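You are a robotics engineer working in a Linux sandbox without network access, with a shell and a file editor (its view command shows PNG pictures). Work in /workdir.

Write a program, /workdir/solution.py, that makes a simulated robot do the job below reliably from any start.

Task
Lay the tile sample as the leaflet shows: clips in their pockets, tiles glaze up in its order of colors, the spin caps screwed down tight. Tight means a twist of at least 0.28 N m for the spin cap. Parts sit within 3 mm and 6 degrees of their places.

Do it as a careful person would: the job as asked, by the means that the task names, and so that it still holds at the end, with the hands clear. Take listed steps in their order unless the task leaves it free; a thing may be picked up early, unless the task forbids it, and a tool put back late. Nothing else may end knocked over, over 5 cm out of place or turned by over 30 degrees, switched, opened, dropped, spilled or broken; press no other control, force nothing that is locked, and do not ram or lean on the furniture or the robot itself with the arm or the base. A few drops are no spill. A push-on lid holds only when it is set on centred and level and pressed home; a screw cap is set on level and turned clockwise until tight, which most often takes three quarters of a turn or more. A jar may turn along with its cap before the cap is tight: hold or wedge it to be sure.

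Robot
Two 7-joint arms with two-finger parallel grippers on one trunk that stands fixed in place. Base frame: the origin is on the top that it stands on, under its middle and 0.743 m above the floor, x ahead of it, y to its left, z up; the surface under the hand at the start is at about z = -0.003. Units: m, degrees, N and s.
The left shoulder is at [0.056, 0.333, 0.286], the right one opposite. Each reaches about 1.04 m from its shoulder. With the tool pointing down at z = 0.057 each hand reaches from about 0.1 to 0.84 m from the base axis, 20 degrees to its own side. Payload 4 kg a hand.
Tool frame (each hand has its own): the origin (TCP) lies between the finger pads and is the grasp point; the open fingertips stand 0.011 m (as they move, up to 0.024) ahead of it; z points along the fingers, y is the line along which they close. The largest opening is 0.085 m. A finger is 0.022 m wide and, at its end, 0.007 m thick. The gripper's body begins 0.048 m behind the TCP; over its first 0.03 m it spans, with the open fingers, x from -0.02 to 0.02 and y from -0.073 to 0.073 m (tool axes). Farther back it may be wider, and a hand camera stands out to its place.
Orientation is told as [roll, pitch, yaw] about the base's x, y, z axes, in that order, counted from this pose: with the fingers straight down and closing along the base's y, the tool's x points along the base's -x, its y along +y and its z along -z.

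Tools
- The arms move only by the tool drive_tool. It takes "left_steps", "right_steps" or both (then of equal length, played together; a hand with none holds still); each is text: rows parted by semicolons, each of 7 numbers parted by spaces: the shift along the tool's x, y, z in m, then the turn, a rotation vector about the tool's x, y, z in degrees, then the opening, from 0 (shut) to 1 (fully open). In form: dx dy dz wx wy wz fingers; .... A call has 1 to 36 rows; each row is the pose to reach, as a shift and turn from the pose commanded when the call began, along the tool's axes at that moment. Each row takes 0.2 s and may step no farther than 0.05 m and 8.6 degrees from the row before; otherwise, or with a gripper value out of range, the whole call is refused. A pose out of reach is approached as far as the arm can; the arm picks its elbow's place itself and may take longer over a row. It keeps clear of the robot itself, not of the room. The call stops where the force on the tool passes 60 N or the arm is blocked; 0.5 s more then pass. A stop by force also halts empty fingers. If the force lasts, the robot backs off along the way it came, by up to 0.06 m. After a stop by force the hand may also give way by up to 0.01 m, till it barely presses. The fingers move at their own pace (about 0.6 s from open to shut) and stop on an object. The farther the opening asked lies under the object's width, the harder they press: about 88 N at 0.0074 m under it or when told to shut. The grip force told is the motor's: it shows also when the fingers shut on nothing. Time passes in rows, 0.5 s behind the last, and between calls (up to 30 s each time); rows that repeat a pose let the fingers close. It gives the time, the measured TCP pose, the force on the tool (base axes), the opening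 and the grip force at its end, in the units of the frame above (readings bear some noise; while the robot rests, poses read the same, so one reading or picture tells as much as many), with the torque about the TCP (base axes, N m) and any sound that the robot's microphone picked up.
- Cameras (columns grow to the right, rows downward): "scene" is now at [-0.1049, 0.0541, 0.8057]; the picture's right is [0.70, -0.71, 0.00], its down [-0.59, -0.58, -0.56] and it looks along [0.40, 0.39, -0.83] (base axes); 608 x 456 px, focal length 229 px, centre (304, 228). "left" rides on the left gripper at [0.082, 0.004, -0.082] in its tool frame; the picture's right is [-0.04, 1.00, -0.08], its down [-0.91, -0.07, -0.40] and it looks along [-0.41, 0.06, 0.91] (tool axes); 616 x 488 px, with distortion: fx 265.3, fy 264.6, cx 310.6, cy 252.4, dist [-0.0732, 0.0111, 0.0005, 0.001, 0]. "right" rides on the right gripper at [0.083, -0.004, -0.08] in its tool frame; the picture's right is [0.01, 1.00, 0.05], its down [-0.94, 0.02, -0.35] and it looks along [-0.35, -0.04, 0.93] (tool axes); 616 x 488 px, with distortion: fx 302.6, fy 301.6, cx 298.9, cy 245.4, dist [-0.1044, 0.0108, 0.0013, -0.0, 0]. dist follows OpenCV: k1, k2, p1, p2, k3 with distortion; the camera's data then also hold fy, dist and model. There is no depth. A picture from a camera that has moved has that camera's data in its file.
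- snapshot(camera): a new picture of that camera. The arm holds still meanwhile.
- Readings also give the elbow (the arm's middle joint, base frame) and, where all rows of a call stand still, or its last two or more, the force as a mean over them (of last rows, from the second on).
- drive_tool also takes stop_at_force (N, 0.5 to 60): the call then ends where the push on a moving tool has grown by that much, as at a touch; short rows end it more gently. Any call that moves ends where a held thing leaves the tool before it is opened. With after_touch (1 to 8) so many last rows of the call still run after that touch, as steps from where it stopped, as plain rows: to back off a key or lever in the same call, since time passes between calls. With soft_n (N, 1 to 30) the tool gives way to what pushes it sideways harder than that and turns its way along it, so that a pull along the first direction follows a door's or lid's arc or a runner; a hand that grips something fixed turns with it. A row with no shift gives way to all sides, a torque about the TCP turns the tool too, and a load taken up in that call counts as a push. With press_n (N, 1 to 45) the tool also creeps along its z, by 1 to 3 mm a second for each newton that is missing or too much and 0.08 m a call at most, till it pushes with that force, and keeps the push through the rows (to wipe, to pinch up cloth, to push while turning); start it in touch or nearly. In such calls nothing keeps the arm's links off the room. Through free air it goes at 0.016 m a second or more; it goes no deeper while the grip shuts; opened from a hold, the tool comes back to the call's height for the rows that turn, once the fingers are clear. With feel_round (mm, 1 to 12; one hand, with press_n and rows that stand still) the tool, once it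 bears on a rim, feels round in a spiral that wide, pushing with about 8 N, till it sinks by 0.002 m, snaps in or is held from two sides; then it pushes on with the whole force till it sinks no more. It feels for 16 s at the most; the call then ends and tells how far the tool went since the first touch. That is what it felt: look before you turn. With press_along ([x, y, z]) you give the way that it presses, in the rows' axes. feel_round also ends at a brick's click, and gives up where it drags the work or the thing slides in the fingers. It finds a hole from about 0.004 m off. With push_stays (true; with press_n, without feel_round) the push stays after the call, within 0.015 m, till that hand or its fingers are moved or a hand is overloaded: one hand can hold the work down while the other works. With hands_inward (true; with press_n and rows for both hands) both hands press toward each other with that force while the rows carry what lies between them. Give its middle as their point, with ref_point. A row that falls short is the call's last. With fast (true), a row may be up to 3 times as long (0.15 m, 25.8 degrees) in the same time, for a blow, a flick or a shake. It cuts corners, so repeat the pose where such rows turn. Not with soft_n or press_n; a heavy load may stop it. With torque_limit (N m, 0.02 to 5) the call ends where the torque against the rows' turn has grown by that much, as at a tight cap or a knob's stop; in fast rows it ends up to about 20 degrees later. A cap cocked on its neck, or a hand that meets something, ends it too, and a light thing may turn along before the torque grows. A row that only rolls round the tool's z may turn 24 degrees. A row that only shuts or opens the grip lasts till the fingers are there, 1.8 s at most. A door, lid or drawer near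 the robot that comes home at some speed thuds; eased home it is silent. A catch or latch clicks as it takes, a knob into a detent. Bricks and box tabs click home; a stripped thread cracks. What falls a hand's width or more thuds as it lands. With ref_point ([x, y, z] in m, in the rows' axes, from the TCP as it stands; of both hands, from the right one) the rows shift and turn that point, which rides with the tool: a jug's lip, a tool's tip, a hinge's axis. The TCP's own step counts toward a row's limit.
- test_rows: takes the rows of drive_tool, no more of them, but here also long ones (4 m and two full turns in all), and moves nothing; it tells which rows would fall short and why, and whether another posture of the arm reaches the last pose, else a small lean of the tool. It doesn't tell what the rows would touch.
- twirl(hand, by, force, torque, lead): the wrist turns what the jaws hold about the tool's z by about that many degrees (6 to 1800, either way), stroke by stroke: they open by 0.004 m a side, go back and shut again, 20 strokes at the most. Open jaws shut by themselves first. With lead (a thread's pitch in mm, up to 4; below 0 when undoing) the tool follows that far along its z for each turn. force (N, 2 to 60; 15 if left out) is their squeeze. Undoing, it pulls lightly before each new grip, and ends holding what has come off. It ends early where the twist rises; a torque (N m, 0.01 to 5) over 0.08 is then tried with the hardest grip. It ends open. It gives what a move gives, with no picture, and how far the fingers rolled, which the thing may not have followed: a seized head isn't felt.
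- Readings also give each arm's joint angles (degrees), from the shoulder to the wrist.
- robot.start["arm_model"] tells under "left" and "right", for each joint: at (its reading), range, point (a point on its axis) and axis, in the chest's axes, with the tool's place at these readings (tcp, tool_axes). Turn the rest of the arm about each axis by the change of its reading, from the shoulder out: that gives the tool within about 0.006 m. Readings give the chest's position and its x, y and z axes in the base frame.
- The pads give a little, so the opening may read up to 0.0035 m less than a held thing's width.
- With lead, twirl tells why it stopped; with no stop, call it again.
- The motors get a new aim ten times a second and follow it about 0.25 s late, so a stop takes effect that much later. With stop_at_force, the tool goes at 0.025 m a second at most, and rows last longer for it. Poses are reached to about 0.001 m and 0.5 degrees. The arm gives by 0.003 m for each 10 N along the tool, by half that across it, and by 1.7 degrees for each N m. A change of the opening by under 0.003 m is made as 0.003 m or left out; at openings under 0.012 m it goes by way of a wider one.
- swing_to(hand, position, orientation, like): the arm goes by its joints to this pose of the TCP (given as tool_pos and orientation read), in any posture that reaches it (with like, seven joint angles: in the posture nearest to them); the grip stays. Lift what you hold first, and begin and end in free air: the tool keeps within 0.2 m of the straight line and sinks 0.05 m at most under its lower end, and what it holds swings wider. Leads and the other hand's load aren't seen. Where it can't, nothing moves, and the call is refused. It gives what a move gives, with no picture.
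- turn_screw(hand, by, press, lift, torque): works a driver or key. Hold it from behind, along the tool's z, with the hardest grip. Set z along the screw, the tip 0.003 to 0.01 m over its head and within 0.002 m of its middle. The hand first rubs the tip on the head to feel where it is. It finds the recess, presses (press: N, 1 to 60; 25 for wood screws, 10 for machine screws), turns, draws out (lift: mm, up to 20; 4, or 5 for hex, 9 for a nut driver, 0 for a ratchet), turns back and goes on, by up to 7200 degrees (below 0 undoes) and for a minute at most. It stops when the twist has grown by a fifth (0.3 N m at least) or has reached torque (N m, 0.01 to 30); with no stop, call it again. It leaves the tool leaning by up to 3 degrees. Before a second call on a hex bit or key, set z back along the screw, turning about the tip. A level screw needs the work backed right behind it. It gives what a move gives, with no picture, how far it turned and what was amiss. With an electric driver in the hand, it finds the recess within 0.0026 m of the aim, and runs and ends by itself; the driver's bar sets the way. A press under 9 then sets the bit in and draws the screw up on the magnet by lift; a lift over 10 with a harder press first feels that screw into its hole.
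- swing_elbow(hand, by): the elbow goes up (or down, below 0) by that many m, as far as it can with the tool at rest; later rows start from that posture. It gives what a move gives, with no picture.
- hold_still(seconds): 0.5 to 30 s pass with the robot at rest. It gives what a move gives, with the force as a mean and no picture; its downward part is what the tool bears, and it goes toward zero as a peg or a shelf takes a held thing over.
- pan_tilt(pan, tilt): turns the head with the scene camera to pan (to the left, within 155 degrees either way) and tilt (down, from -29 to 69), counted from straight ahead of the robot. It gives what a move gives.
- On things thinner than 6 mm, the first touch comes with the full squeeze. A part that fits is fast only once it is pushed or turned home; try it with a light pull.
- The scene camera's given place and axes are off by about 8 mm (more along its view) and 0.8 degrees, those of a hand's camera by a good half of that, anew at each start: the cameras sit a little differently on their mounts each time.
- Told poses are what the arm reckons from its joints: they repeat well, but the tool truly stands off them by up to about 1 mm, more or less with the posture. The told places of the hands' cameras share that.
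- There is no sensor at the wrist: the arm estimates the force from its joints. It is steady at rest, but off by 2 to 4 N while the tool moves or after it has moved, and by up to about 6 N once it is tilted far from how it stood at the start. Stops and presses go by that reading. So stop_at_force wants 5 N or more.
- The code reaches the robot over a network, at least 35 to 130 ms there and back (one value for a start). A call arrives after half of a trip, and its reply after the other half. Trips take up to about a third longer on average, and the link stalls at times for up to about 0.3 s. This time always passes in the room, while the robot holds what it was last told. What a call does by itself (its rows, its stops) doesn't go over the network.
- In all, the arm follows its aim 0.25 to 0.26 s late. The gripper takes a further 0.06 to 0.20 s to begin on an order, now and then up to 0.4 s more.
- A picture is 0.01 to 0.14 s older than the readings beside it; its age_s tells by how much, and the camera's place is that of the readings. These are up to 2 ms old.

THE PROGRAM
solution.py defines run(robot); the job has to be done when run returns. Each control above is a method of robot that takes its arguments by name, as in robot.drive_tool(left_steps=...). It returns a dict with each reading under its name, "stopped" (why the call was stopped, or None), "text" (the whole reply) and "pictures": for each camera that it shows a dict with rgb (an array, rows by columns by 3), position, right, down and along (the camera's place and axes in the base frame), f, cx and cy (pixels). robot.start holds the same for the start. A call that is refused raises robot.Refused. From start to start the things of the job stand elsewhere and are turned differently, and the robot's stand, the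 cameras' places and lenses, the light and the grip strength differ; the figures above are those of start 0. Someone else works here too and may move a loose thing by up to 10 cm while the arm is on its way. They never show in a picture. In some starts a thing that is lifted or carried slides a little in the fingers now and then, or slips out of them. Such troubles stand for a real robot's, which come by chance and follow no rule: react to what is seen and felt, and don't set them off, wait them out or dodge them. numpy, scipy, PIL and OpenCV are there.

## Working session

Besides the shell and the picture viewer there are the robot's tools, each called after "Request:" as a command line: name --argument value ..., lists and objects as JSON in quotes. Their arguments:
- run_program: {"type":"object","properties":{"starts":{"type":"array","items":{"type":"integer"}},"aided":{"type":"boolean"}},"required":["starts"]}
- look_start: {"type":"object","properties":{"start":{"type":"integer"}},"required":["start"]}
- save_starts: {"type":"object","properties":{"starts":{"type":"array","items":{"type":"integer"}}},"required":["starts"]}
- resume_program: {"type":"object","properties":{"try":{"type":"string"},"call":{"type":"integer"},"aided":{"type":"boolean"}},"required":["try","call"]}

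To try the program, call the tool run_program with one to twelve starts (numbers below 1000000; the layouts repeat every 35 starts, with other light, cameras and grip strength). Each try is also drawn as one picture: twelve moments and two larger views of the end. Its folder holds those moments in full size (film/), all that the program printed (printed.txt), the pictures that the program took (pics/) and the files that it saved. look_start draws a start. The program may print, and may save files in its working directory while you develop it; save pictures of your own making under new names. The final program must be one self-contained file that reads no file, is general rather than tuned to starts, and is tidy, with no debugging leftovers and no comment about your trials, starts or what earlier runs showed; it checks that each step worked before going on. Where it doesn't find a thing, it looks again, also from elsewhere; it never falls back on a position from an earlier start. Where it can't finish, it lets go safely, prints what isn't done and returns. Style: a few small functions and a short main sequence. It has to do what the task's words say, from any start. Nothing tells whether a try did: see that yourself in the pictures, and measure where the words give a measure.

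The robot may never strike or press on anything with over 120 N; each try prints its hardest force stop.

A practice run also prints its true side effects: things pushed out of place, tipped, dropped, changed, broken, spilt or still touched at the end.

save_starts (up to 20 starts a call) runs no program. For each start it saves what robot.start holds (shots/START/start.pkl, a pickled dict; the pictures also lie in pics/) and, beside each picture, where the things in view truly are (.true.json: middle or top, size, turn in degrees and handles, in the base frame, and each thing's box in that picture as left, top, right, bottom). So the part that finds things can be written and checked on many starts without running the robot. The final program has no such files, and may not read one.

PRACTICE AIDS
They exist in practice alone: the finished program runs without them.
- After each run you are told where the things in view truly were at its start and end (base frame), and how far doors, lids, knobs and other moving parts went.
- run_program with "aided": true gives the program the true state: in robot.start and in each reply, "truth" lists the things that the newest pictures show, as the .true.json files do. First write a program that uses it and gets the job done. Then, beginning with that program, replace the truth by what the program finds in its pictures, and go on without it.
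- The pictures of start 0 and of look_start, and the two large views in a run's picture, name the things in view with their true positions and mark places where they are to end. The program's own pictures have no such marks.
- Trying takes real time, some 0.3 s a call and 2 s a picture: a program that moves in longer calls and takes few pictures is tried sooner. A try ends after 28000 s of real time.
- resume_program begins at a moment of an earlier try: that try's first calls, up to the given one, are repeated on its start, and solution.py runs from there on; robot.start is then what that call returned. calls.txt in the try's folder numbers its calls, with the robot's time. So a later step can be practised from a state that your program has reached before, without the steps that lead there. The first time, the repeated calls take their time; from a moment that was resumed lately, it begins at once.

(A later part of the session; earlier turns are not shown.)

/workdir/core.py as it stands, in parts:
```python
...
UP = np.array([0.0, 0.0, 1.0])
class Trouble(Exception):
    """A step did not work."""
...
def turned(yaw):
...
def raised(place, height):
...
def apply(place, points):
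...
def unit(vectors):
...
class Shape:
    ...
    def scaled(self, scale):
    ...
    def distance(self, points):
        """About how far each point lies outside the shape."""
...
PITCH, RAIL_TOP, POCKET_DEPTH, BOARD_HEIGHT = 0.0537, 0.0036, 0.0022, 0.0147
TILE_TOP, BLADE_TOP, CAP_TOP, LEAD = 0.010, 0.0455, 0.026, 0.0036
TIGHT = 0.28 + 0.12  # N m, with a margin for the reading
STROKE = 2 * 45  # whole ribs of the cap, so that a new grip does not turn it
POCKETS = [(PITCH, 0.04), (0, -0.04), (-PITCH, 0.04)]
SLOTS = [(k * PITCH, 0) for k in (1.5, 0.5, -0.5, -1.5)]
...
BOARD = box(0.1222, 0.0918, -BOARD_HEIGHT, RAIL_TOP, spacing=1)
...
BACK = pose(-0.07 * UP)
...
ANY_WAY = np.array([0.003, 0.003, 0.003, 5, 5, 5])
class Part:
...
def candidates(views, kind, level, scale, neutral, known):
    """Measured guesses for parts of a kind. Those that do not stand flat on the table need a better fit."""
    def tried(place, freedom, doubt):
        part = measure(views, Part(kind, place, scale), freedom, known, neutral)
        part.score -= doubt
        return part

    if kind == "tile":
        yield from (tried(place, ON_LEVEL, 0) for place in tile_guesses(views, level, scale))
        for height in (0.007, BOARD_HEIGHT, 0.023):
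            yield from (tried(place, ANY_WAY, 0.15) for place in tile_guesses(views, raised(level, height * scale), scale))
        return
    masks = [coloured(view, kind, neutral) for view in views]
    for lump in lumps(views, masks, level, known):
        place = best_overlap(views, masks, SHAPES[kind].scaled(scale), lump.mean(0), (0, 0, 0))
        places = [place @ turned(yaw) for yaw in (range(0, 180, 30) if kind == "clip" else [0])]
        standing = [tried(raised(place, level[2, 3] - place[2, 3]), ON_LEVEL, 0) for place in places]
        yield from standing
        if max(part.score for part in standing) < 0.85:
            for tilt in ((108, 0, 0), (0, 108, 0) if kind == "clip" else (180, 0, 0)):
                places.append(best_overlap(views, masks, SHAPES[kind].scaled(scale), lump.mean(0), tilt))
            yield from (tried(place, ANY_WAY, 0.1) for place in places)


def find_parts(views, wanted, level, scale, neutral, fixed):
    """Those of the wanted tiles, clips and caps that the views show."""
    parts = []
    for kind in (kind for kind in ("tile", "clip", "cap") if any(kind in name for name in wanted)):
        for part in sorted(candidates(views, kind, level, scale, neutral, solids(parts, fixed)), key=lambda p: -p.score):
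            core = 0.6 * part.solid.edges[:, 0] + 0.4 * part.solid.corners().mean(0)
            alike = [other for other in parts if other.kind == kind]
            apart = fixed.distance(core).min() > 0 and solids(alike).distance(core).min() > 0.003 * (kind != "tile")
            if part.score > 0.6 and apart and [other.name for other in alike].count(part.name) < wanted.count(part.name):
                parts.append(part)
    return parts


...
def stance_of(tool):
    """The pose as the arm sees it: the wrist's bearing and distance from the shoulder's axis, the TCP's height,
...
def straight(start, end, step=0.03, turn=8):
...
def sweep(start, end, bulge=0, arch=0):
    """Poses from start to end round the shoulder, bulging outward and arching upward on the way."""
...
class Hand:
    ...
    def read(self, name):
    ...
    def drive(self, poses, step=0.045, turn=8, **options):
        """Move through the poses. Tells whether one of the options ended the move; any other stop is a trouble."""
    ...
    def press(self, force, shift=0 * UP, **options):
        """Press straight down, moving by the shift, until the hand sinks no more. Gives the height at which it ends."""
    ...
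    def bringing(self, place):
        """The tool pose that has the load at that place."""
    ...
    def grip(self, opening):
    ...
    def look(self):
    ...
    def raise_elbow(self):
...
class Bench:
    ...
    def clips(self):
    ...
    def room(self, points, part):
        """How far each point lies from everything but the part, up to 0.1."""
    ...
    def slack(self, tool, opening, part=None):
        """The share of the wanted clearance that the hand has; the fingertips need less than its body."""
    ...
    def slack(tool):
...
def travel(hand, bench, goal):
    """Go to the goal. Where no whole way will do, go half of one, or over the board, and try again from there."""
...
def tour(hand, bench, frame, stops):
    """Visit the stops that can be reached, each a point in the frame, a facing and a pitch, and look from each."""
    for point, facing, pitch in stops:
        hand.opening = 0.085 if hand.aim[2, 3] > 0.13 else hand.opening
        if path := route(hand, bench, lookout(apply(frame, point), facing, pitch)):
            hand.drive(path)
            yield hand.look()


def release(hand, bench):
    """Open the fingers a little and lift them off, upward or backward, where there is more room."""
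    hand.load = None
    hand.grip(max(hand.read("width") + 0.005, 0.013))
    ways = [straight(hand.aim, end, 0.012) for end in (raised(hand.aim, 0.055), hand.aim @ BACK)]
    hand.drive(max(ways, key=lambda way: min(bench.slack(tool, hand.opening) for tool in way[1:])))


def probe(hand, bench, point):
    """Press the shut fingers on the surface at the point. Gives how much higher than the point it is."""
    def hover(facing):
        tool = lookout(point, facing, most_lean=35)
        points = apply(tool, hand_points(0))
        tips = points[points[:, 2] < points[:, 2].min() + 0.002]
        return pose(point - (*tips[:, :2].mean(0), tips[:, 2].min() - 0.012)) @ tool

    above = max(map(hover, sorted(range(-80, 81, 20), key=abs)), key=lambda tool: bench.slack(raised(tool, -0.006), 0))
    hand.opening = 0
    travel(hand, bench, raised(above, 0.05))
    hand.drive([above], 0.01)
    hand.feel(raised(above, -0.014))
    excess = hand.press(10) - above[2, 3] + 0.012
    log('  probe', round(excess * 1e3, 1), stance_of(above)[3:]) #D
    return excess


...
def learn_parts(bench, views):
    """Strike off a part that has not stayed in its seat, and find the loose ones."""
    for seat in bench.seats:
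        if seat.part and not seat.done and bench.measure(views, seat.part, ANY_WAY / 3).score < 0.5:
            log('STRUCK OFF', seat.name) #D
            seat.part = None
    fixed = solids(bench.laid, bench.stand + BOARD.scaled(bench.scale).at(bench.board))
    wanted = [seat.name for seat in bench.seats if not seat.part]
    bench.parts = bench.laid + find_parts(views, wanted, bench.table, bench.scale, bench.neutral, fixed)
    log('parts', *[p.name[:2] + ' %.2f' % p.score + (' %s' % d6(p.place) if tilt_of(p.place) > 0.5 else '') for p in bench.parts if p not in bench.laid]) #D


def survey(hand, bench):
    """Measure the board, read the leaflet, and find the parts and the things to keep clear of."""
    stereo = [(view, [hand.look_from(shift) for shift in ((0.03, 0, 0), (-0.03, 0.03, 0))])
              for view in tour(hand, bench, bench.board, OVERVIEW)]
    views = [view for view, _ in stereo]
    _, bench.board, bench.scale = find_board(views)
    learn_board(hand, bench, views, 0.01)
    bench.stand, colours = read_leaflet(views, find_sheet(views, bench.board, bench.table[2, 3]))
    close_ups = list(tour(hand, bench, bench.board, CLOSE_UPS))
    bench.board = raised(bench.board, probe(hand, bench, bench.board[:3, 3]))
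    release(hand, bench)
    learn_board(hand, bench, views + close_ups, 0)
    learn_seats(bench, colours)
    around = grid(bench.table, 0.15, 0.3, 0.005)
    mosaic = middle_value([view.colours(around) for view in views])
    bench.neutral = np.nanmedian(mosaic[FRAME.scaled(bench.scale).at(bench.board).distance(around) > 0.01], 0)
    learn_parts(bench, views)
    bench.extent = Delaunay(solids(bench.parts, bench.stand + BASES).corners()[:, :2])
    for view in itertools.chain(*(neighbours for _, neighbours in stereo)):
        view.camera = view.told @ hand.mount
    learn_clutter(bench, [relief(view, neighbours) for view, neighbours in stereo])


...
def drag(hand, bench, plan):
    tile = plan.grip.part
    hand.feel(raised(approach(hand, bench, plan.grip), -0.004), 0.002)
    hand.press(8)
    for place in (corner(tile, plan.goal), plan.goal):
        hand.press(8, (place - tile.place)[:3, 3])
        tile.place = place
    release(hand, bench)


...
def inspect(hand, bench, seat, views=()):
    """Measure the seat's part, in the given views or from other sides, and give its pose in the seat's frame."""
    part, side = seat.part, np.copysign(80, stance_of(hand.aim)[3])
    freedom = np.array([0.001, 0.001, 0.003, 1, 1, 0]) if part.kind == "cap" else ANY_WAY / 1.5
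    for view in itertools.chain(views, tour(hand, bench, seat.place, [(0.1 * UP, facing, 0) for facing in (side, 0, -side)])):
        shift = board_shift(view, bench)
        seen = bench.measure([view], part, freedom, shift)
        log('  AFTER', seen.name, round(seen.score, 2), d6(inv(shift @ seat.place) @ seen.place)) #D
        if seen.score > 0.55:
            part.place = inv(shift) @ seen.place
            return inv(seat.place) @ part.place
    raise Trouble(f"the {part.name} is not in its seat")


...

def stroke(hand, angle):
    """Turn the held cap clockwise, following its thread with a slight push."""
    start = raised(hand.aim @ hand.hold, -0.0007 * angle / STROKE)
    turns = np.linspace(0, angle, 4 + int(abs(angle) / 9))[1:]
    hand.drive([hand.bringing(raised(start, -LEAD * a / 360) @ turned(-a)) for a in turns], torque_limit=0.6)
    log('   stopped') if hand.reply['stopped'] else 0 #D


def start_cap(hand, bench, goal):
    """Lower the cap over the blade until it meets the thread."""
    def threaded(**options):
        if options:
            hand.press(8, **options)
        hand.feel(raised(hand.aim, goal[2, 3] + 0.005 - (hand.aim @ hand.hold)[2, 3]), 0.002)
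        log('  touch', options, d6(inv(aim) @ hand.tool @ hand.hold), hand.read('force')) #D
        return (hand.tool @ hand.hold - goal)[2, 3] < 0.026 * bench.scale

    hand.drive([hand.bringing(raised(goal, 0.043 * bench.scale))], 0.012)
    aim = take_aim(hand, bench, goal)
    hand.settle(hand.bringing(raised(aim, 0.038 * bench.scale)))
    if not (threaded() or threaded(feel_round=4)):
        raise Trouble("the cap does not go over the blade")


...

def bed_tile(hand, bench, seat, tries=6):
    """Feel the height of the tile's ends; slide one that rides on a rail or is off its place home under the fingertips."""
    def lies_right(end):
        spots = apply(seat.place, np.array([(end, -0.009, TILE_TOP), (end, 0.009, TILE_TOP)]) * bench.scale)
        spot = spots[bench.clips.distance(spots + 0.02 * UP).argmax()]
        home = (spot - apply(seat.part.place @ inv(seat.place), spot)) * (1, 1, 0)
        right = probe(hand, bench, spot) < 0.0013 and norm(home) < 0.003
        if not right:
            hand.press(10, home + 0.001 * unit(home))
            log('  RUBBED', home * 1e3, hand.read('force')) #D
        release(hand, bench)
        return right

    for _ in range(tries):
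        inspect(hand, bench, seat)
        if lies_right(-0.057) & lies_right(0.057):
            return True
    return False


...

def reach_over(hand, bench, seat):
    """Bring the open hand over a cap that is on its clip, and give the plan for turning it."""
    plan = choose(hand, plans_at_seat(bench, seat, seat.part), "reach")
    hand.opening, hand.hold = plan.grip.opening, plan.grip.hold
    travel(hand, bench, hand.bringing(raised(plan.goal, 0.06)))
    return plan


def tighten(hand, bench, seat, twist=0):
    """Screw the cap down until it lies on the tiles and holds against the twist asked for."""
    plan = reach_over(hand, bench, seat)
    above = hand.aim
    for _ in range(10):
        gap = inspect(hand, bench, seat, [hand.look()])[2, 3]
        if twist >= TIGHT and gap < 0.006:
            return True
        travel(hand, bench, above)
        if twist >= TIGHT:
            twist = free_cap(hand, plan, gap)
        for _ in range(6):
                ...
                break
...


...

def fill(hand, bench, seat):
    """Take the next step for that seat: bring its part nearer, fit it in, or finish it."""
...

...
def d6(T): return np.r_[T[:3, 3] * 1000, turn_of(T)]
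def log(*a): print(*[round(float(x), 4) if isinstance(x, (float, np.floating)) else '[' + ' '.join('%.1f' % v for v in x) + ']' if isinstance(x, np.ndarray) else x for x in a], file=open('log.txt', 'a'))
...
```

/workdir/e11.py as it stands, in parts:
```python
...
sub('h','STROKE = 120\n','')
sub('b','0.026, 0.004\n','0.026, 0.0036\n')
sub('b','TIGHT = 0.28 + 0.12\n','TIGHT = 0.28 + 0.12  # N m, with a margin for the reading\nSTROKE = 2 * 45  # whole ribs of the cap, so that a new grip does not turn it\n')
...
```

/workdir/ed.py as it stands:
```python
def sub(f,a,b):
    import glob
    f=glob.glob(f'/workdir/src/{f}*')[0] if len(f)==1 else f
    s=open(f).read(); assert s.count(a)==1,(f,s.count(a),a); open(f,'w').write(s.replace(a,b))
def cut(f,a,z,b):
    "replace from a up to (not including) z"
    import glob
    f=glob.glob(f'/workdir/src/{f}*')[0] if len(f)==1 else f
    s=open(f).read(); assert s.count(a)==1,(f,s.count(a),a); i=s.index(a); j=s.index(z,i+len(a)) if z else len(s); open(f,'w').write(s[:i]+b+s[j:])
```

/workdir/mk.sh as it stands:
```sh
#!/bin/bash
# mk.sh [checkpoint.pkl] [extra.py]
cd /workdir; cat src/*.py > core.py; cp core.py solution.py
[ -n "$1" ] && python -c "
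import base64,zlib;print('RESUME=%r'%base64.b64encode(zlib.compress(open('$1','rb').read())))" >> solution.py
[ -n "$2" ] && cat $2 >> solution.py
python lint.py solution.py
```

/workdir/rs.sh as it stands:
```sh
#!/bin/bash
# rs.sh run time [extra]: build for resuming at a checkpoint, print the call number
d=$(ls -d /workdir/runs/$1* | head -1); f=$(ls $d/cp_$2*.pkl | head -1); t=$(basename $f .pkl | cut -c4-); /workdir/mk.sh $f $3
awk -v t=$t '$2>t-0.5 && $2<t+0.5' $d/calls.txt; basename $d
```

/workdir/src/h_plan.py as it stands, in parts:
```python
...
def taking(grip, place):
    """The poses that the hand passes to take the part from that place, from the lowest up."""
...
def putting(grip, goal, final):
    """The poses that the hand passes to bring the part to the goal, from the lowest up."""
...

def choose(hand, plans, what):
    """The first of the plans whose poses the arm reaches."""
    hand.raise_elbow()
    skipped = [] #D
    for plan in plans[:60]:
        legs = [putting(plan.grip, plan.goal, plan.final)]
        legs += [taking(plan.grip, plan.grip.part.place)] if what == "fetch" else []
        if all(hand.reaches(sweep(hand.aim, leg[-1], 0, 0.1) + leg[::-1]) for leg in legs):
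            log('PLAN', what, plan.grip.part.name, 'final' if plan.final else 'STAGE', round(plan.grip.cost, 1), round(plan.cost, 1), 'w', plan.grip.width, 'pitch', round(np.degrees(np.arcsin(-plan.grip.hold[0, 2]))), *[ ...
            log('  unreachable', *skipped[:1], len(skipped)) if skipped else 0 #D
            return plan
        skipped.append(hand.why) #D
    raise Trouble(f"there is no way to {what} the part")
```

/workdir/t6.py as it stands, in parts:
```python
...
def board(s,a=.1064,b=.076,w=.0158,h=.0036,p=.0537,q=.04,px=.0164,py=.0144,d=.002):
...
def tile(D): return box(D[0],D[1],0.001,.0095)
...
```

```bash
cd /workdir && cp -r src src_v31 && cat > e1.py <<'EOF'
from ed import *
sub('b','0.026, 0.0036','0.026, 0.004')
sub('b','''STROKE = 2 * 45  # whole ribs of the cap, so that a new grip does not turn it
''','''STROKE = 90
''')
sub('g','''0.085 if hand.aim[2, 3] > 0.13 else hand.opening''','''0.085 if bench.slack(hand.aim, 0.085) > 0.5 else hand.opening''')
cut('g','def release(hand, bench):','def probe(','''def lift_off(hand, bench):
    """Draw the fingers away, upward or backward, where there is more room."""
    ways = [straight(hand.aim, end, 0.012) for end in (raised(hand.aim, 0.055), hand.aim @ BACK)]
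    hand.drive(max(ways, key=lambda way: min(bench.slack(tool, hand.opening) for tool in way[1:])))


def release(hand, bench):
    hand.load = None
    hand.grip(max(hand.read("width") + 0.005, 0.013))
    lift_off(hand, bench)


''')
sub('g','''bench.board[:3, 3]))
    release(hand, bench)''','''bench.board[:3, 3]))
    lift_off(hand, bench)''')
sub('i','''        tile.place = place
    release(hand, bench)''','''        tile.place = place
    lift_off(hand, bench)''')
cut('i','def stroke(hand, angle):','def start_cap','''def stroke(hand, angle):
    """Turn the held cap clockwise, following its thread with a slight push. A full stroke ends where the cap jams."""
    start = raised(hand.aim @ hand.hold, -0.0007 * angle / STROKE)
    turns = np.linspace(0, angle, 4 + int(abs(angle) / 9))[1:]
    limit = {"torque_limit": 0.6} if angle == STROKE else {}
    hand.drive([hand.bringing(raised(start, -LEAD * a / 360) @ turned(-a)) for a in turns], **limit)
    log('   stopped', hand.reply['stopped'][:20]) if hand.reply['stopped'] else 0 #D


''')
cut('i','def bed_tile(','def reach_over','''def bed_tile(hand, bench, seat, tries=6, tolerance=0.003):
    """Feel the height of the tile's ends; slide one that rides on a rail or is off its place home under the fingertips."""
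    def lies_right(end):
        spots = apply(seat.place, np.array([(end, -0.009, TILE_TOP), (end, 0.009, TILE_TOP)]) * bench.scale)
        spot = spots[bench.clips.distance(spots + 0.02 * UP).argmax()]
        home = (spot - apply(seat.part.place @ inv(seat.place), spot)) * (1, 1, 0)
        right = probe(hand, bench, spot) < 0.0013 and norm(home) < tolerance
        if not right:
            hand.press(10, home + 0.001 * unit(home))
            log('  RUBBED', home * 1e3, hand.read('force')) #D
        lift_off(hand, bench)
        return right

    for _ in range(tries):
        seat.part.place = seat.place
        inspect(hand, bench, seat)
        if lies_right(-0.057) & lies_right(0.057):
            return True
    return False


def turn_cap(hand, plan, gap, phase, angle):
    """Grip the cap that stands so high over its goal, turn it and let go.
    Gives the twist, which is what the arm is relieved of as the fingers open."""
    plan.grip.part.place = raised(plan.goal, gap)
    hand.drive([hand.bringing(raised(plan.goal, gap) @ turned(-phase))], 0.01)
    hand.grip(plan.grip.width - 0.01)
    snap = hand.read("ft_torque")[2], hand.read('width') #D
    stroke(hand, angle)
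    at, f = d6(inv(plan.goal) @ hand.tool @ hand.hold), hand.read('force') #D
    strained = hand.read("ft_torque")[2]
    hand.grip(plan.grip.opening)
    log('  turn', round(angle), round(gap * 1e3, 1), round(strained - hand.read("ft_torque")[2], 2), snap, f, at) if strained - hand.read("ft_torque")[2] > 0.12 or angle not in (15, 90) else 0 #D
    return strained - hand.read("ft_torque")[2]


def snug(hand, plan, gap, phase):
    """Turn a cap that has begun to resist by growing angles. Tells whether it has become tight."""
    for angle in (5, 10, 15, 20, 25):
        twist = turn_cap(hand, plan, gap, phase, angle)
        if not angle / 100 < twist < TIGHT:
            break
    return twist >= TIGHT


def screw(hand, plan, gap):
    """Give the cap up to a turn and a half, in small steps near the tiles. Tells whether it has become tight."""
    done = 0
    while done < 540:
        angle = STROKE if gap > 0.003 else 15
        twist = turn_cap(hand, plan, gap, done % 45, angle)
        done, gap = done + angle, max(gap - LEAD * angle / 360, 0)
        if twist >= TIGHT or (twist > 0.18 and snug(hand, plan, gap, done % 45)):
            return True
    return False


''')
cut('i','def tighten(','def fill(','''def tighten(hand, bench, seat, was_tight=False):
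    """Screw the cap down until it lies on the tiles and holds against the twist asked for.
    One that jams high on its thread is turned back first."""
    plan = reach_over(hand, bench, seat)
    above, tight = hand.aim, False
    for _ in range(10):
        gap = inspect(hand, bench, seat, [hand.look()])[2, 3]
        if tight and gap < 0.006:
            return True
        travel(hand, bench, above)
        if tight:
            turn_cap(hand, plan, gap, STROKE, -STROKE)
        tight = (was_tight and snug(hand, plan, gap, 0)) or screw(hand, plan, gap)
        hand.drive([raised(hand.aim, 0.03), above], 0.012)
    raise Trouble("a cap does not get tight")


def recheck(hand, bench):
    """Make sure that the caps have not dragged a tile off its bed, or slide it home and tighten them again.
    Gives the seats of the tiles that stay off it."""
    for _ in range(3):
        astray = [seat for seat in bench.seats if seat.part.kind == "tile" and not bed_tile(hand, bench, seat, 1, np.inf)]
        if not astray:
            break
        log('RECHECK FAILED') #D
        for seat in (seat for seat in bench.seats if seat.name == "cap"):
            tighten(hand, bench, seat, True)
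    return astray


''')
sub('i','''    freedom = np.array([0.001, 0.001, 0.003, 1, 1, 0]) if part.kind == "cap" else ANY_WAY / 1.5
''','''    freedom = np.array({"clip": ANY_WAY / 1.5, "tile": (0.002, 0.002, 0.0005, 0.5, 0.5, 3), "cap": (0.001, 0.001, 0.003, 1, 1, 0)}[part.kind])
''')
sub('g','''bench.stand + BOARD.scaled(bench.scale).at(bench.board))
    wanted''','''bench.stand + BOARD.scaled(bench.scale).at(raised(bench.board, -0.007)))
    wanted''')
EOF
python e1.py; ./mk.sh; cat t32.py; cat t34.py; cat rp.py
```

```text
from rp import *
from PIL import Image
r=Run('031_start16'); h,b=r.cp(400); ns=r.between(358,453); vs=[r.view(n) for n in ns]
P=np.array([.275,.316,.02]); o=Image.new('RGB',(1200,400))
for i,(n,v) in enumerate(zip(ns,vs)):
    p=v.project(P).astype(int); o.paste(Image.fromarray(r.pic(n)['rgb']).crop((p[0]-30,p[1]-30,p[0]+30,p[1]+30)).resize((200,200),Image.LANCZOS),(i%6*200,i//6*200))
o.save('o.png')
fixed=solids(b.laid, b.stand + BOARD.scaled(b.scale).at(b.board))
for p in candidates(vs,'clip',b.table,b.scale,b.neutral,fixed):
    core = 0.6 * p.solid.edges[:, 0] + 0.4 * p.solid.corners().mean(0)
    print(round(p.score,2),d6(p.place),fixed.distance(core).min())
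print(d6(b.board))
from rp import *
from PIL import Image
import sys
r=Run('031_start32'); h,b=r.cp(2100)
p=[p for p in b.parts if p not in b.laid][0]; print(d6(p.place))
G=list(grips(p,pinches(p,p.place),b.scale)); out=[]
for g in G:
    T=taking(g,p.place); s=max(strain(t) for t in T)
    if s<np.inf: out.append((min(b.slack(t,g.opening,p) for t in T),s,[round(b.slack(t,g.opening,p),2) for t in T],stance_of(T[0])*(1,1e3,1e3,1,1,1)))
for o in sorted(out,key=lambda o:-o[0])[:5]: print(o)
P=plans(b,b.waiting[0]); print(len(P)); 
for q in P[:3]: print(q.cost,q.final,stance_of(q.grip.tool(p.place))*(1,1e3,1e3,1,1,1))
C=b.clutter.data; near=C[norm((C-p.place[:3,3])[:,:2],axis=1)<.06]; print(len(near)); print(np.round((near-p.place[:3,3])*1e3)[:20].tolist())
ns=r.between(2040,2131); o=Image.new('RGB',(1200,800))
for i,n in enumerate([ns[k] for k in (0,4,5,6,7,11)]):
    v=r.view(n); im=r.pic(n)['rgb'].copy()
    for u in v.project(C[norm((C-p.place[:3,3])[:,:2],axis=1)<.09]): cv2.circle(im,(int(u[0]),int(u[1])),0,(0,255,255),-1)
    c=v.project(p.place[:3,3]).astype(int); o.paste(Image.fromarray(im).crop((c[0]-100,c[1]-100,c[0]+100,c[1]+100)).resize((400,400),Image.LANCZOS),(i%3*400,i//3*400))
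o.save('o.png')
from ds import *
import json,os
from PIL import Image
class Run:
    def __init__(s,d):
        s.d=sorted(glob.glob(f'/workdir/runs/{d}*'))[0]; s.cps=sorted(glob.glob(s.d+'/cp_*.pkl'),key=lambda f:float(f.split('cp_')[1][:-4]))
        s.calls=[l.split() for l in open(s.d+'/calls.txt') if l[0].isdigit()]
        ns=sorted(int(os.path.basename(f).split('_')[0]) for f in glob.glob(s.d+'/pics/*_left.png'))[1:]
        s.snaps=list(zip(ns,[float(c[1]) for c in s.calls if c[3]=='snapshot'][len(glob.glob(s.d+'/pics/*_scene.png'))-1:]))
        s.looks=None
        if os.path.exists(s.d+'/looks.txt'): s.looks=np.loadtxt(s.d+'/looks.txt',ndmin=2)
        if s.cps:
            h,b=s.cp(0); n=[n for n,t in s.snaps if t<=h.reply['clock']+.5][-1]
            s.mount=h.mount; s.off=inv(h.tool)@View(s.pic(n)).told
        else: s.mount=np.eye(4)
    def cp(s,t):
        f=[f for f in s.cps if float(f.split('cp_')[1][:-4])<=t] or s.cps[:1]
        return thaw(pickle.load(open(f[-1],'rb')))
    def pic(s,n):
        p=json.load(open(f'{s.d}/pics/{n:03d}_left.json')); p['rgb']=np.array(Image.open(f'{s.d}/pics/{n:03d}_left.png').convert('RGB')); return p
    def view(s,n,w=.02):
        p=s.pic(n)
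        if s.looks is not None:
            l=s.looks[[a for a,_ in s.snaps].index(n)]; T,w=l[2:18].reshape(4,4),l[1]
        else: T=View(p).told@inv(s.off)
        v=View(p,s.mount,fingers(w).at(T)); v.tool=T; v.hold=l[18:].reshape(4,4) if s.looks is not None else None; return v
    def between(s,a,b): return [n for n,t in s.snaps if a<=t<=b]
```

```bash
cd /workdir && cat > e2.py <<'EOF'
from ed import *
sub('e','''        if max(part.score for part in standing) < 0.85:
''','''        if max(part.score for part in standing) < 0.85:
            for place, height in itertools.product(places, (BOARD_HEIGHT, BOARD_HEIGHT + TILE_TOP)):
                yield tried(raised(place, level[2, 3] + height * scale - place[2, 3]), ANY_WAY / 3, 0.05)
''')
sub('e','part.score > 0.6 and apart','part.score > 0.5 and apart')
EOF
python e2.py; ./mk.sh; sed -i 's/BOARD.scaled(b.scale).at(b.board))/BOARD.scaled(b.scale).at(raised(b.board,-.007)))/' t32.py; time python t32.py; cat t8.py
```

```text
0.57 [275.35 315.29  -5.72  -0.     0.    95.76] -0.0043672052824087525
0.57 [275.35 315.27  -5.72   0.     0.    97.57] -0.004367401264798268
0.4 [272.69 313.86  -5.73   0.    -0.   151.35] -0.004381101569132192
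0.38 [ 272.07  312.66   -5.73    0.      0.   -179.83] -0.0043794709762653514
0.45 [ 274.5   314.81   -5.72   -0.     -0.   -110.11] -0.004371598724168289
0.58 [275.35 315.27  -5.72  -0.     0.   -86.02] -0.004367705837416063
0.7 [275.61 315.3    8.51  -0.3   -0.12  96.69] 0.009824688165177755
0.7 [275.69 315.33   9.01  -0.38  -0.18  96.61] 0.010300674323431444
0.63 [275.27 315.04   8.82   0.23   0.64 107.95] 0.01007114544163924
0.56 [275.46 315.14  11.25   0.15   0.06 111.17] 0.012577862967094025
0.37 [273.12 314.93   8.84   0.72  -2.17 157.92] 0.009850581589913084
0.34 [274.09 314.77  13.19  -1.07  -1.69 156.43] 0.014266953619853438
0.41 [ 275.33  314.41    9.74   -5.78   -1.76 -175.16] 0.010402013388980304
0.37 [ 275.46  315.13   12.22    2.48   -1.78 -173.62] 0.013175822781142169
0.37 [ 273.97  315.11    8.24    0.74   -3.21 -147.53] 0.009187679640551748
0.33 [ 274.62  315.44   12.95    1.91   -2.72 -145.3 ] 0.013822056935942434
0.52 [ 274.97  315.39    8.55   -0.53    2.21 -102.24] 0.009492351797433116
0.47 [ 275.39  315.2    12.55   -0.49    1.31 -105.15] 0.013665954403956227
0.65 [275.6  315.3    8.49  -0.29  -0.13  96.79] 0.009800050067018857
0.65 [275.6  315.29   8.47  -0.28  -0.12  97.36] 0.009783499151169193
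0.32 [273.02 315.6    8.22   0.34  -7.28 160.08] 0.008583058348921688
0.32 [ 273.64  316.49    8.34   -1.81    0.08 -173.08] 0.00950578887421303
0.34 [ 274.62  315.24    8.43    2.58    3.31 -159.31] 0.009161413301034739
0.65 [275.6  315.32   8.47   0.06  -0.2  -83.87] 0.009801432463338894
0.23 [280.64 316.    18.67  92.18 -60.31 -34.39] 0.0017927023553674336
0.24 [276.65 315.49  17.46 125.66  37.16 -77.07] -0.0032348996568843493
0.25 [ 241.24 -195.51   -5.7     0.     -0.    153.45] 0.336392944486379
0.3 [ 234.35 -198.4    -5.72   -0.     -0.   -168.25] 0.3401866434336608
0.21 [ 247.4  -191.92   -5.74    0.      0.   -148.89] 0.3318261463179739
0.29 [ 241.29 -200.22   -5.71   -0.      0.   -121.41] 0.34137771525374516
0.23 [ 249.19 -198.36   -5.72    0.     -0.    -92.79] 0.3414465847358841
0.31 [ 234.28 -199.48   -5.72   -0.     -0.    -48.22] 0.34052536106511355
0.22 [ 237.54 -191.4     9.96   -1.19    0.66  155.97] 0.3327049836258073
0.16 [ 239.34 -189.24   15.45   -1.2     0.31  155.66] 0.33040276337546237
0.18 [ 237.82 -191.99   10.27    0.42   -1.01 -174.34] 0.3339561351102754
0.13 [ 239.04 -189.52   16.5     0.92   -1.38 -173.79] 0.3313165101231169
0.21 [ 244.41 -190.08    6.42   -2.1     1.66 -143.62] 0.33032267115870395
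0.13 [ 238.42 -189.18   16.73    1.27   -1.94 -143.85] 0.329757936275022
0.23 [ 239.56 -188.03    6.14    0.1    -0.21 -113.56] 0.33000200897947696
0.14 [ 238.17 -188.26   16.08    0.61   -1.72 -114.04] 0.3302168801740063
0.21 [ 237.76 -191.45    9.75    0.52   -2.4   -83.79] 0.33426384928240827
0.14 [ 239.64 -189.02   16.09    0.32   -0.86  -83.5 ] 0.33172718048952765
0.2 [ 238.59 -191.81    9.93   -0.52   -1.11  -53.15] 0.3324948605585578
0.17 [ 240.26 -189.16   16.05   -0.76   -0.89  -54.01] 0.329718580925378
0.22 [ 237.18 -198.11   -3.53   -9.04    0.21  160.31] 0.3397460696679772
0.2 [ 234.75 -196.79   -3.96   -0.19    0.25 -170.33] 0.3387316460333836
0.21 [ 242.41 -193.74   -0.59   -7.83    7.62 -137.96] 0.33448961850357833
0.21 [ 237.25 -190.79    1.35   -5.41    2.77 -108.63] 0.33330128236671996
0.15 [ 249.45 -196.3    -2.9     3.68   -2.56  -88.1 ] 0.33887388825809095
0.19 [ 243.98 -190.25    1.37   -3.24    3.98  -51.92] 0.3303950406231225
0.25 [ 245.93 -173.08   15.04  103.93    0.52   -2.86] 0.3286064434797362
0.36 [ 236.68 -185.06   10.71   83.03   93.89  -44.01] 0.3370471948897078
0.0 [359.77 306.9   -5.73   0.     0.    84.  ] -0.004413375189307157
0.73 [359.5  307.11  -5.73  -0.    -0.    93.64] -0.004412070794411532
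0.43 [358.62 306.63  -5.73   0.    -0.   127.1 ] -0.004412926169021504
0.36 [361.36 305.37  -5.73   0.    -0.   157.47] -0.004414823902730259
0.46 [ 359.09  305.42   -5.73   -0.      0.   -120.46] -0.004414408807216425
0.54 [ 361.55  306.72   -5.73    0.      0.   -125.09] -0.004415091782256828
0.24 [359.77 306.9    8.6    0.     0.    84.  ] -0.0011288964414659652
0.31 [358.08 307.09  16.5    1.09   0.5   84.4 ] -0.0012108815121001926
0.45 [360.44 307.29   7.31  -1.45  -1.5  105.31] -0.0012160661739950007
0.39 [359.71 306.96  11.48  -0.91   0.66 107.09] -0.001127021678555551
0.32 [360.1  307.02   7.68   2.42   0.32 147.86] -0.0008904901973879609
0.3 [360.54 307.07  12.82   1.55   1.   146.63] -0.0011160690442562626
0.4 [360.36 306.34   8.84   2.39   4.64 173.74] -0.0011170578967916178
0.38 [359.59 307.01  10.94   2.09   3.74 174.65] -0.0007430568092164358
0.37 [ 359.94  307.19    7.68   -1.75    0.28 -158.23] -0.0010240960212133388
0.29 [ 360.25  307.05   13.55   -1.41    0.17 -157.15] -0.0011920129544717994
0.46 [ 359.81  306.98    7.9     0.46    0.23 -117.59] -0.001161136241832117
0.41 [ 359.73  307.04   11.61   -0.44   -0.63 -119.32] -0.001073622972374566
-0.1 [359.77 306.9    3.27   0.     0.    84.  ] -0.0011190578715259414
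0.31 [358.05 306.56   6.     0.99  -5.26 107.4 ] -0.0010922962963248461
0.32 [358.64 308.58   3.06   0.11  -3.2  133.62] -0.0012126714213131495
0.38 [357.23 305.91   6.52   5.9    7.41 174.67] -0.0010703034150064683
0.4 [ 359.49  305.36    7.08   -0.78   -1.5  -114.55] -0.0011282998144148682
0.44 [ 362.09  308.82    5.99    4.62   -1.56 -109.9 ] -0.0011942200793082502
0.21 [351.23 307.56  18.18  93.67  63.8   41.  ] -0.0010444507286286875
0.08 [ 363.29  304.74   24.62  127.6    28.41 -109.67] -0.0009343300183048409
0.0 [418.37 380.32  -5.73   0.     0.    84.  ] -0.004360167552320433
0.56 [419.15 380.73  -5.73  -0.     0.   102.86] -0.0043569430764185835
0.36 [418.58 381.3   -5.73   0.     0.   126.75] -0.004356815075203307
0.41 [ 420.74  379.67   -5.73    0.     -0.   -179.63] -0.004361221917317099
0.5 [ 417.61  380.95   -5.73   -0.     -0.   -136.34] -0.004360311094053767
0.66 [ 418.74  381.06   -5.73    0.      0.   -112.46] -0.004360065422089614
0.23 [418.37 380.32   8.6    0.     0.    84.  ] -0.001136962018741472
0.74 [418.84 380.73   7.72   0.09  -0.37  85.62] -0.0012071664546056127
0.48 [418.79 380.87   7.87   0.26   0.4  104.34] -0.0012171499865462065
0.37 [418.42 380.17  11.88   0.26   0.96 108.62] -0.0011850706896135432
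0.38 [418.07 380.75   7.82  -0.48   0.51 146.54] -0.0008022165408353987
0.28 [418.06 380.56  14.    -0.93   1.48 144.66] -0.0009360398165569328
0.42 [417.11 381.02   8.19  -1.25  -4.86 174.37] -0.0010816235547981834
0.39 [417.76 379.93  11.7   -2.51  -1.82 174.96] -0.001148839690305492
0.36 [ 419.06  380.89    8.13   -0.04    1.71 -159.93] -0.0011806991919083298
0.32 [ 418.88  380.57   13.31    1.34    0.76 -158.62] -0.0009837598093466737
0.45 [ 418.63  380.44    7.61   -0.86   -0.02 -117.78] -0.001140252006718967
0.38 [ 419.11  380.57   12.47    0.5     1.02 -120.82] -0.0012134583610227678
-0.1 [418.37 380.32   2.94   0.     0.    84.  ] -0.0010975786638197649
0.43 [417.48 378.13   6.95  -0.47   3.71 100.44] -0.0009925364134008574
0.41 [420.58 380.09   2.77  -3.95   2.87 128.44] -0.0011817265614162409
0.39 [420.93 381.86   6.67  -6.21  -5.06 175.4 ] -0.0009194300436911051
0.29 [ 420.1   380.57    1.99    2.37   -1.65 -150.32] -0.0008387675138627482
0.44 [ 419.63  380.26    5.63    0.76    1.64 -109.11] -0.001105486122661481
0.35 [413.17 383.89  18.13  97.61  61.1   25.78] -0.0010170182496196944
0.2 [417.36 384.92  18.65  45.77 104.78 -42.77] -0.00044867685200878846
0.11 [ 769.83 -145.68   -5.73    0.     -0.     97.74] 0.24328409926505518
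0.09 [ 768.52 -147.42   -5.73    0.     -0.    131.71] 0.2431682791108586
0.15 [ 770.32 -148.81   -5.73    0.     -0.    174.58] 0.24676941430111804
0.08 [ 770.27 -147.43   -5.73    0.      0.   -171.27] 0.24401732286917294
0.05 [ 775.02 -145.34   -5.73   -0.      0.   -133.95] 0.24067117707650815
0.12 [ 771.32 -138.7    -5.73    0.      0.   -107.21] 0.23624322420220728
0.05 [ 772.39 -142.63    8.04   -0.08    0.5   108.15] 0.23899032906557294
0.11 [ 773.36 -141.53   18.25   -0.17    1.72  108.02] 0.23771499521210235
0.08 [ 774.52 -141.24    9.39    1.89    3.89  137.95] 0.23617400449386539
0.04 [ 771.4  -144.53   18.61   -1.09   -2.55  137.51] 0.2401788872382424
0.09 [ 773.72 -141.6     9.2     0.3     1.08  167.97] 0.23844815394189617
0.07 [ 774.13 -141.58   19.24    1.07    0.85  167.74] 0.2383887571256924
0.05 [ 772.9  -143.06    8.62   -0.42   -0.36 -161.72] 0.2387467943011537
0.06 [ 772.3  -142.83   17.82   -0.27    0.32 -161.68] 0.23862252119676103
0.05 [ 772.85 -142.73    8.57   -0.17    0.29 -132.49] 0.23831481870041532
0.04 [ 772.83 -143.04   18.5    -0.22    0.03 -132.  ] 0.23861791658490578
0.13 [ 773.58 -140.81    8.88   -0.15   -0.19 -102.18] 0.23873096369376712
0.08 [ 771.98 -140.46   17.2     0.21   -0.65 -102.35] 0.23848891866503577
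0.05 [ 767.38 -144.97    2.6     6.67    0.81  105.02] 0.242325389383451
0.04 [ 775.87 -142.65    7.23    5.2     4.88  137.95] 0.23745845890202522
0.05 [ 767.89 -149.02    3.34    5.13   -2.27  161.17] 0.2460040288209122
0.04 [ 769.39 -146.13    7.82    0.5     1.91 -159.94] 0.2422103777828919
0.04 [ 770.64 -145.72    3.01   -3.13    4.65 -134.22] 0.24166146018365872
0.04 [ 770.61 -138.21   -0.18   -1.87    4.96 -107.36] 0.23604237514342052
0.15 [ 764.98 -152.18   23.34   23.69  116.99  112.78] 0.2288491142010704
0.17 [ 769.1  -131.92   25.08   64.6    99.91  -51.25] 0.23892977862896098
[362.69 346.36   8.6   -0.06  -0.02  -4.86]
from ds import *
for k in [int(a) for a in sys.argv[1:]] or KS:
    V,C,B,s,P,T=load(k); L=raised(B,-BOARD_HEIGHT*s); t0=time.time()
    stand,cols=read_leaflet(V,P)
    t=[t for t in T if t['name']=='tile leaflet'][0]; c=apply(inv(pose(t['centre'],(0,0,t['yaw']))),stand.corners())
    G=grid(L,.15,.3,.005); m=middle_value([v.colours(G) for v in V]); n=np.nanmedian(m[FRAME.scaled(s).at(B).distance(G)>.01],0)
    parts=find_parts(V,[c+' tile' for c in GLAZES]+['clip','cap']*3,L,s,n,stand); out=[]
    for p in parts:
        t=min((t for t in T if kind(t)==p.kind),key=lambda t:norm(p.place[:2,3]-t['centre'][:2]))
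        out.append([norm(p.place[:2,3]-t['centre'][:2])*1e3,abs(p.place[2,3]-L[2,3])*1e3,abs(wrap(heading(p.place[:,0])-t['yaw'],180))*(p.kind!='cap'),tilt_of(p.place),-p.score])
    out=np.array(out); pickle.dump((stand,parts,n),open(f"data/{k}.parts","wb"))
    print(k,len(parts),'leaf',((abs(c).max(0))*2e3).round(0),"".join(c[0] for c in cols),*[out[[p.kind==kk for p in parts]].max(0).round(2) for kk in SHAPES],'%.0fs'%(time.time()-t0))
real	0m20.105s
user	0m20.305s
sys	0m0.488s
```

```bash
cd /workdir && cat > e3.py <<'EOF'
from ed import *
cut('h','def choose(',None,'''def choose(hand, plans, what):
    """The first of the plans whose poses the arm reaches."""
    def reaches(leg):
        key = np.int32(np.round(leg[0] * 100)).tobytes()
        if key not in known and len(known) < 100:
            known[key] = hand.reaches(sweep(hand.aim, leg[-1], 0, 0.1) + leg[::-1])
            skipped.append(hand.why) if not known[key] else 0 #D
        return known.get(key)

    known = {}
    hand.raise_elbow()
    skipped = [] #D
    for plan in plans:
        legs = [putting(plan.grip, plan.goal, plan.final)]
        legs += [taking(plan.grip, plan.grip.part.place)] if what == "fetch" else []
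        if all(map(reaches, legs)):
            log('PLAN', what, plan.grip.part.name, 'final' if plan.final else 'STAGE', round(plan.grip.cost, 1), round(plan.cost, 1), 'w', plan.grip.width, 'pitch', round(np.degrees(np.arcsin(-plan.grip.hold[0, 2]))), *[stance_of(leg[0]) * (1, 1e3, 1e3, 1, 1, 1) for leg in legs[::-1]], hand.reply['clock'], 'real', round(time.time() - T0)) #D
            log('  unreachable', *skipped[:1], len(skipped)) if skipped else 0 #D
            return plan
    log('  unreachable', len(plans), *skipped[:3], len(skipped)) #D
    raise Trouble(f"there is no way to {what} the part")


''')
EOF
grep -c "len(known) < 100" src/h_plan.py || python e3.py; ./rs.sh 031_start32 2039; tail -32 runs/031_start32/log.txt | cut -c1-170
```

```text
0
031_start32
  turn 5 0.0 0.55 (0.05, 0.0256) [2.5, 1.0, -1.3] [0.8 0.1 0.1 -0.2 -0.2 -4.1]
  AFTER cap 0.88 [-0.3 0.1 -0.2 -0.2 -0.2 -0.0]
PLAN fetch cap final 0.0 0.1 w 0.0253 pitch 0 [-20.6 407.2 30.6 -1.8 -0.0 0.0] [-8.8 330.1 53.6 -41.7 -0.0 -0.0] 1762.2 real 1901
  seen cap 0.95 [-0.3 0.7 -0.0 -0.0 0.0 0.0]
  seen cap 0.95 [0.3 -0.2 -0.0 0.0 0.0 -0.0]
  gripped 0.026 0.0253 [0.2 0.0 -0.1 -0.1 -0.1 0.0] [0.4, 1.3, 0.8]
  held 0.98 [-0.3 0.1 -0.2 -0.0 0.8 0.0] 0.5 0.026 
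  held 0.76 [-1.4 -0.2 1.4 0.0 1.1 0.0] 2.0 0.026 
  touch {} [-0.5 0.4 13.9 0.1 -0.2 -0.0] [-1.6, -0.1, 1.0]
PLAN reach cap final 0 0.1 w 0.0253 pitch 0 [-8.8 330.1 53.6 -41.7 -0.0 -0.0] 1806.0 real 1941
  AFTER cap 0.65 [-0.1 0.4 13.4 0.0 0.0 0.0]
  turn 90 9.2 0.12 (-0.07, 0.0252) [-0.6, -0.7, 0.2] [-0.0 0.3 8.2 -0.2 -0.0 -90.0]
  AFTER cap 0.65 [0.3 0.6 8.1 0.1 0.3 -0.0]
  turn 90 7.3 0.12 (-0.08, 0.0248) [-0.9, -1.3, 2.4] [0.1 0.1 5.8 -0.4 0.0 -90.1]
  AFTER cap 0.52 [0.2 0.4 2.7 -0.2 0.1 0.0]
  AFTER cap 0.66 [-0.1 0.5 2.2 0.0 0.0 0.0]
  turn 15 0.0 0.29 (-0.11, 0.0252) [0.4, -0.7, 0.6] [0.1 0.0 -0.5 -0.2 -0.0 -29.2]
  turn 6 0.0 0.24 (-0.19, 0.0248) [-1.1, -0.3, 2.0] [-0.3 0.2 -0.7 -0.1 0.2 -34.8]
   stopped
   stopped
  turn 15 0.0 0.33 (-0.01, 0.0248) [-0.4, -2.6, -0.9] [0.5 -0.5 -1.1 -0.1 -0.0 -57.4]
  turn 5 0.0 0.44 (-0.07, 0.026) [0.2, -0.3, 0.0] [0.4 -0.6 -1.2 -0.2 -0.1 -62.8]
  AFTER cap 0.47 [0.1 0.2 0.3 -0.1 -0.0 0.0]
  AFTER cap 0.68 [-0.2 0.1 -0.3 0.0 -0.1 0.0]
TROUBLE there is no way to fetch the part 2039.0
let go 0.0388 0.1 [-0.3, 1.0, -0.7] [385.9 279.9 120.2] 2039.0
parts ca 0.92
TROUBLE there is no way to fetch the part 2130.8
let go 0.0852 0.1 [-1.5, 1.8, 0.2] [488.3 308.6 340.9] 2130.8
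parts ca 0.94
TROUBLE there is no way to fetch the part 2228.9
let go 0.0852 0.1 [-0.8, 1.6, -0.2] [518.3 305.5 341.2] 2228.9ls: cannot access '/workdir/runs/031_start32/cp_2039*.pkl': No such file or directory
```

```bash
cd /workdir && grep -c "len(known) < 100" src/h_plan.py; ls runs/031_start32/cp_2*; ./rs.sh 031_start32 203
```

```text
1
runs/031_start32/cp_2032.80.pkl
runs/031_start32/cp_205.20.pkl
runs/031_start32/cp_2117.60.pkl
runs/031_start32/cp_2214.60.pkl
runs/031_start32/cp_285.40.pkl
runs/031_start32/cp_287.50.pkl
1512 2032.8 s hold_still
1513 2032.9 s snapshot
031_start32
```

```bash
cd /workdir && ./mk.sh && tail -3 solution.py
```

```text
            work(hand, bench)
    _run(robot)
def prelude(hand, bench): pass
```

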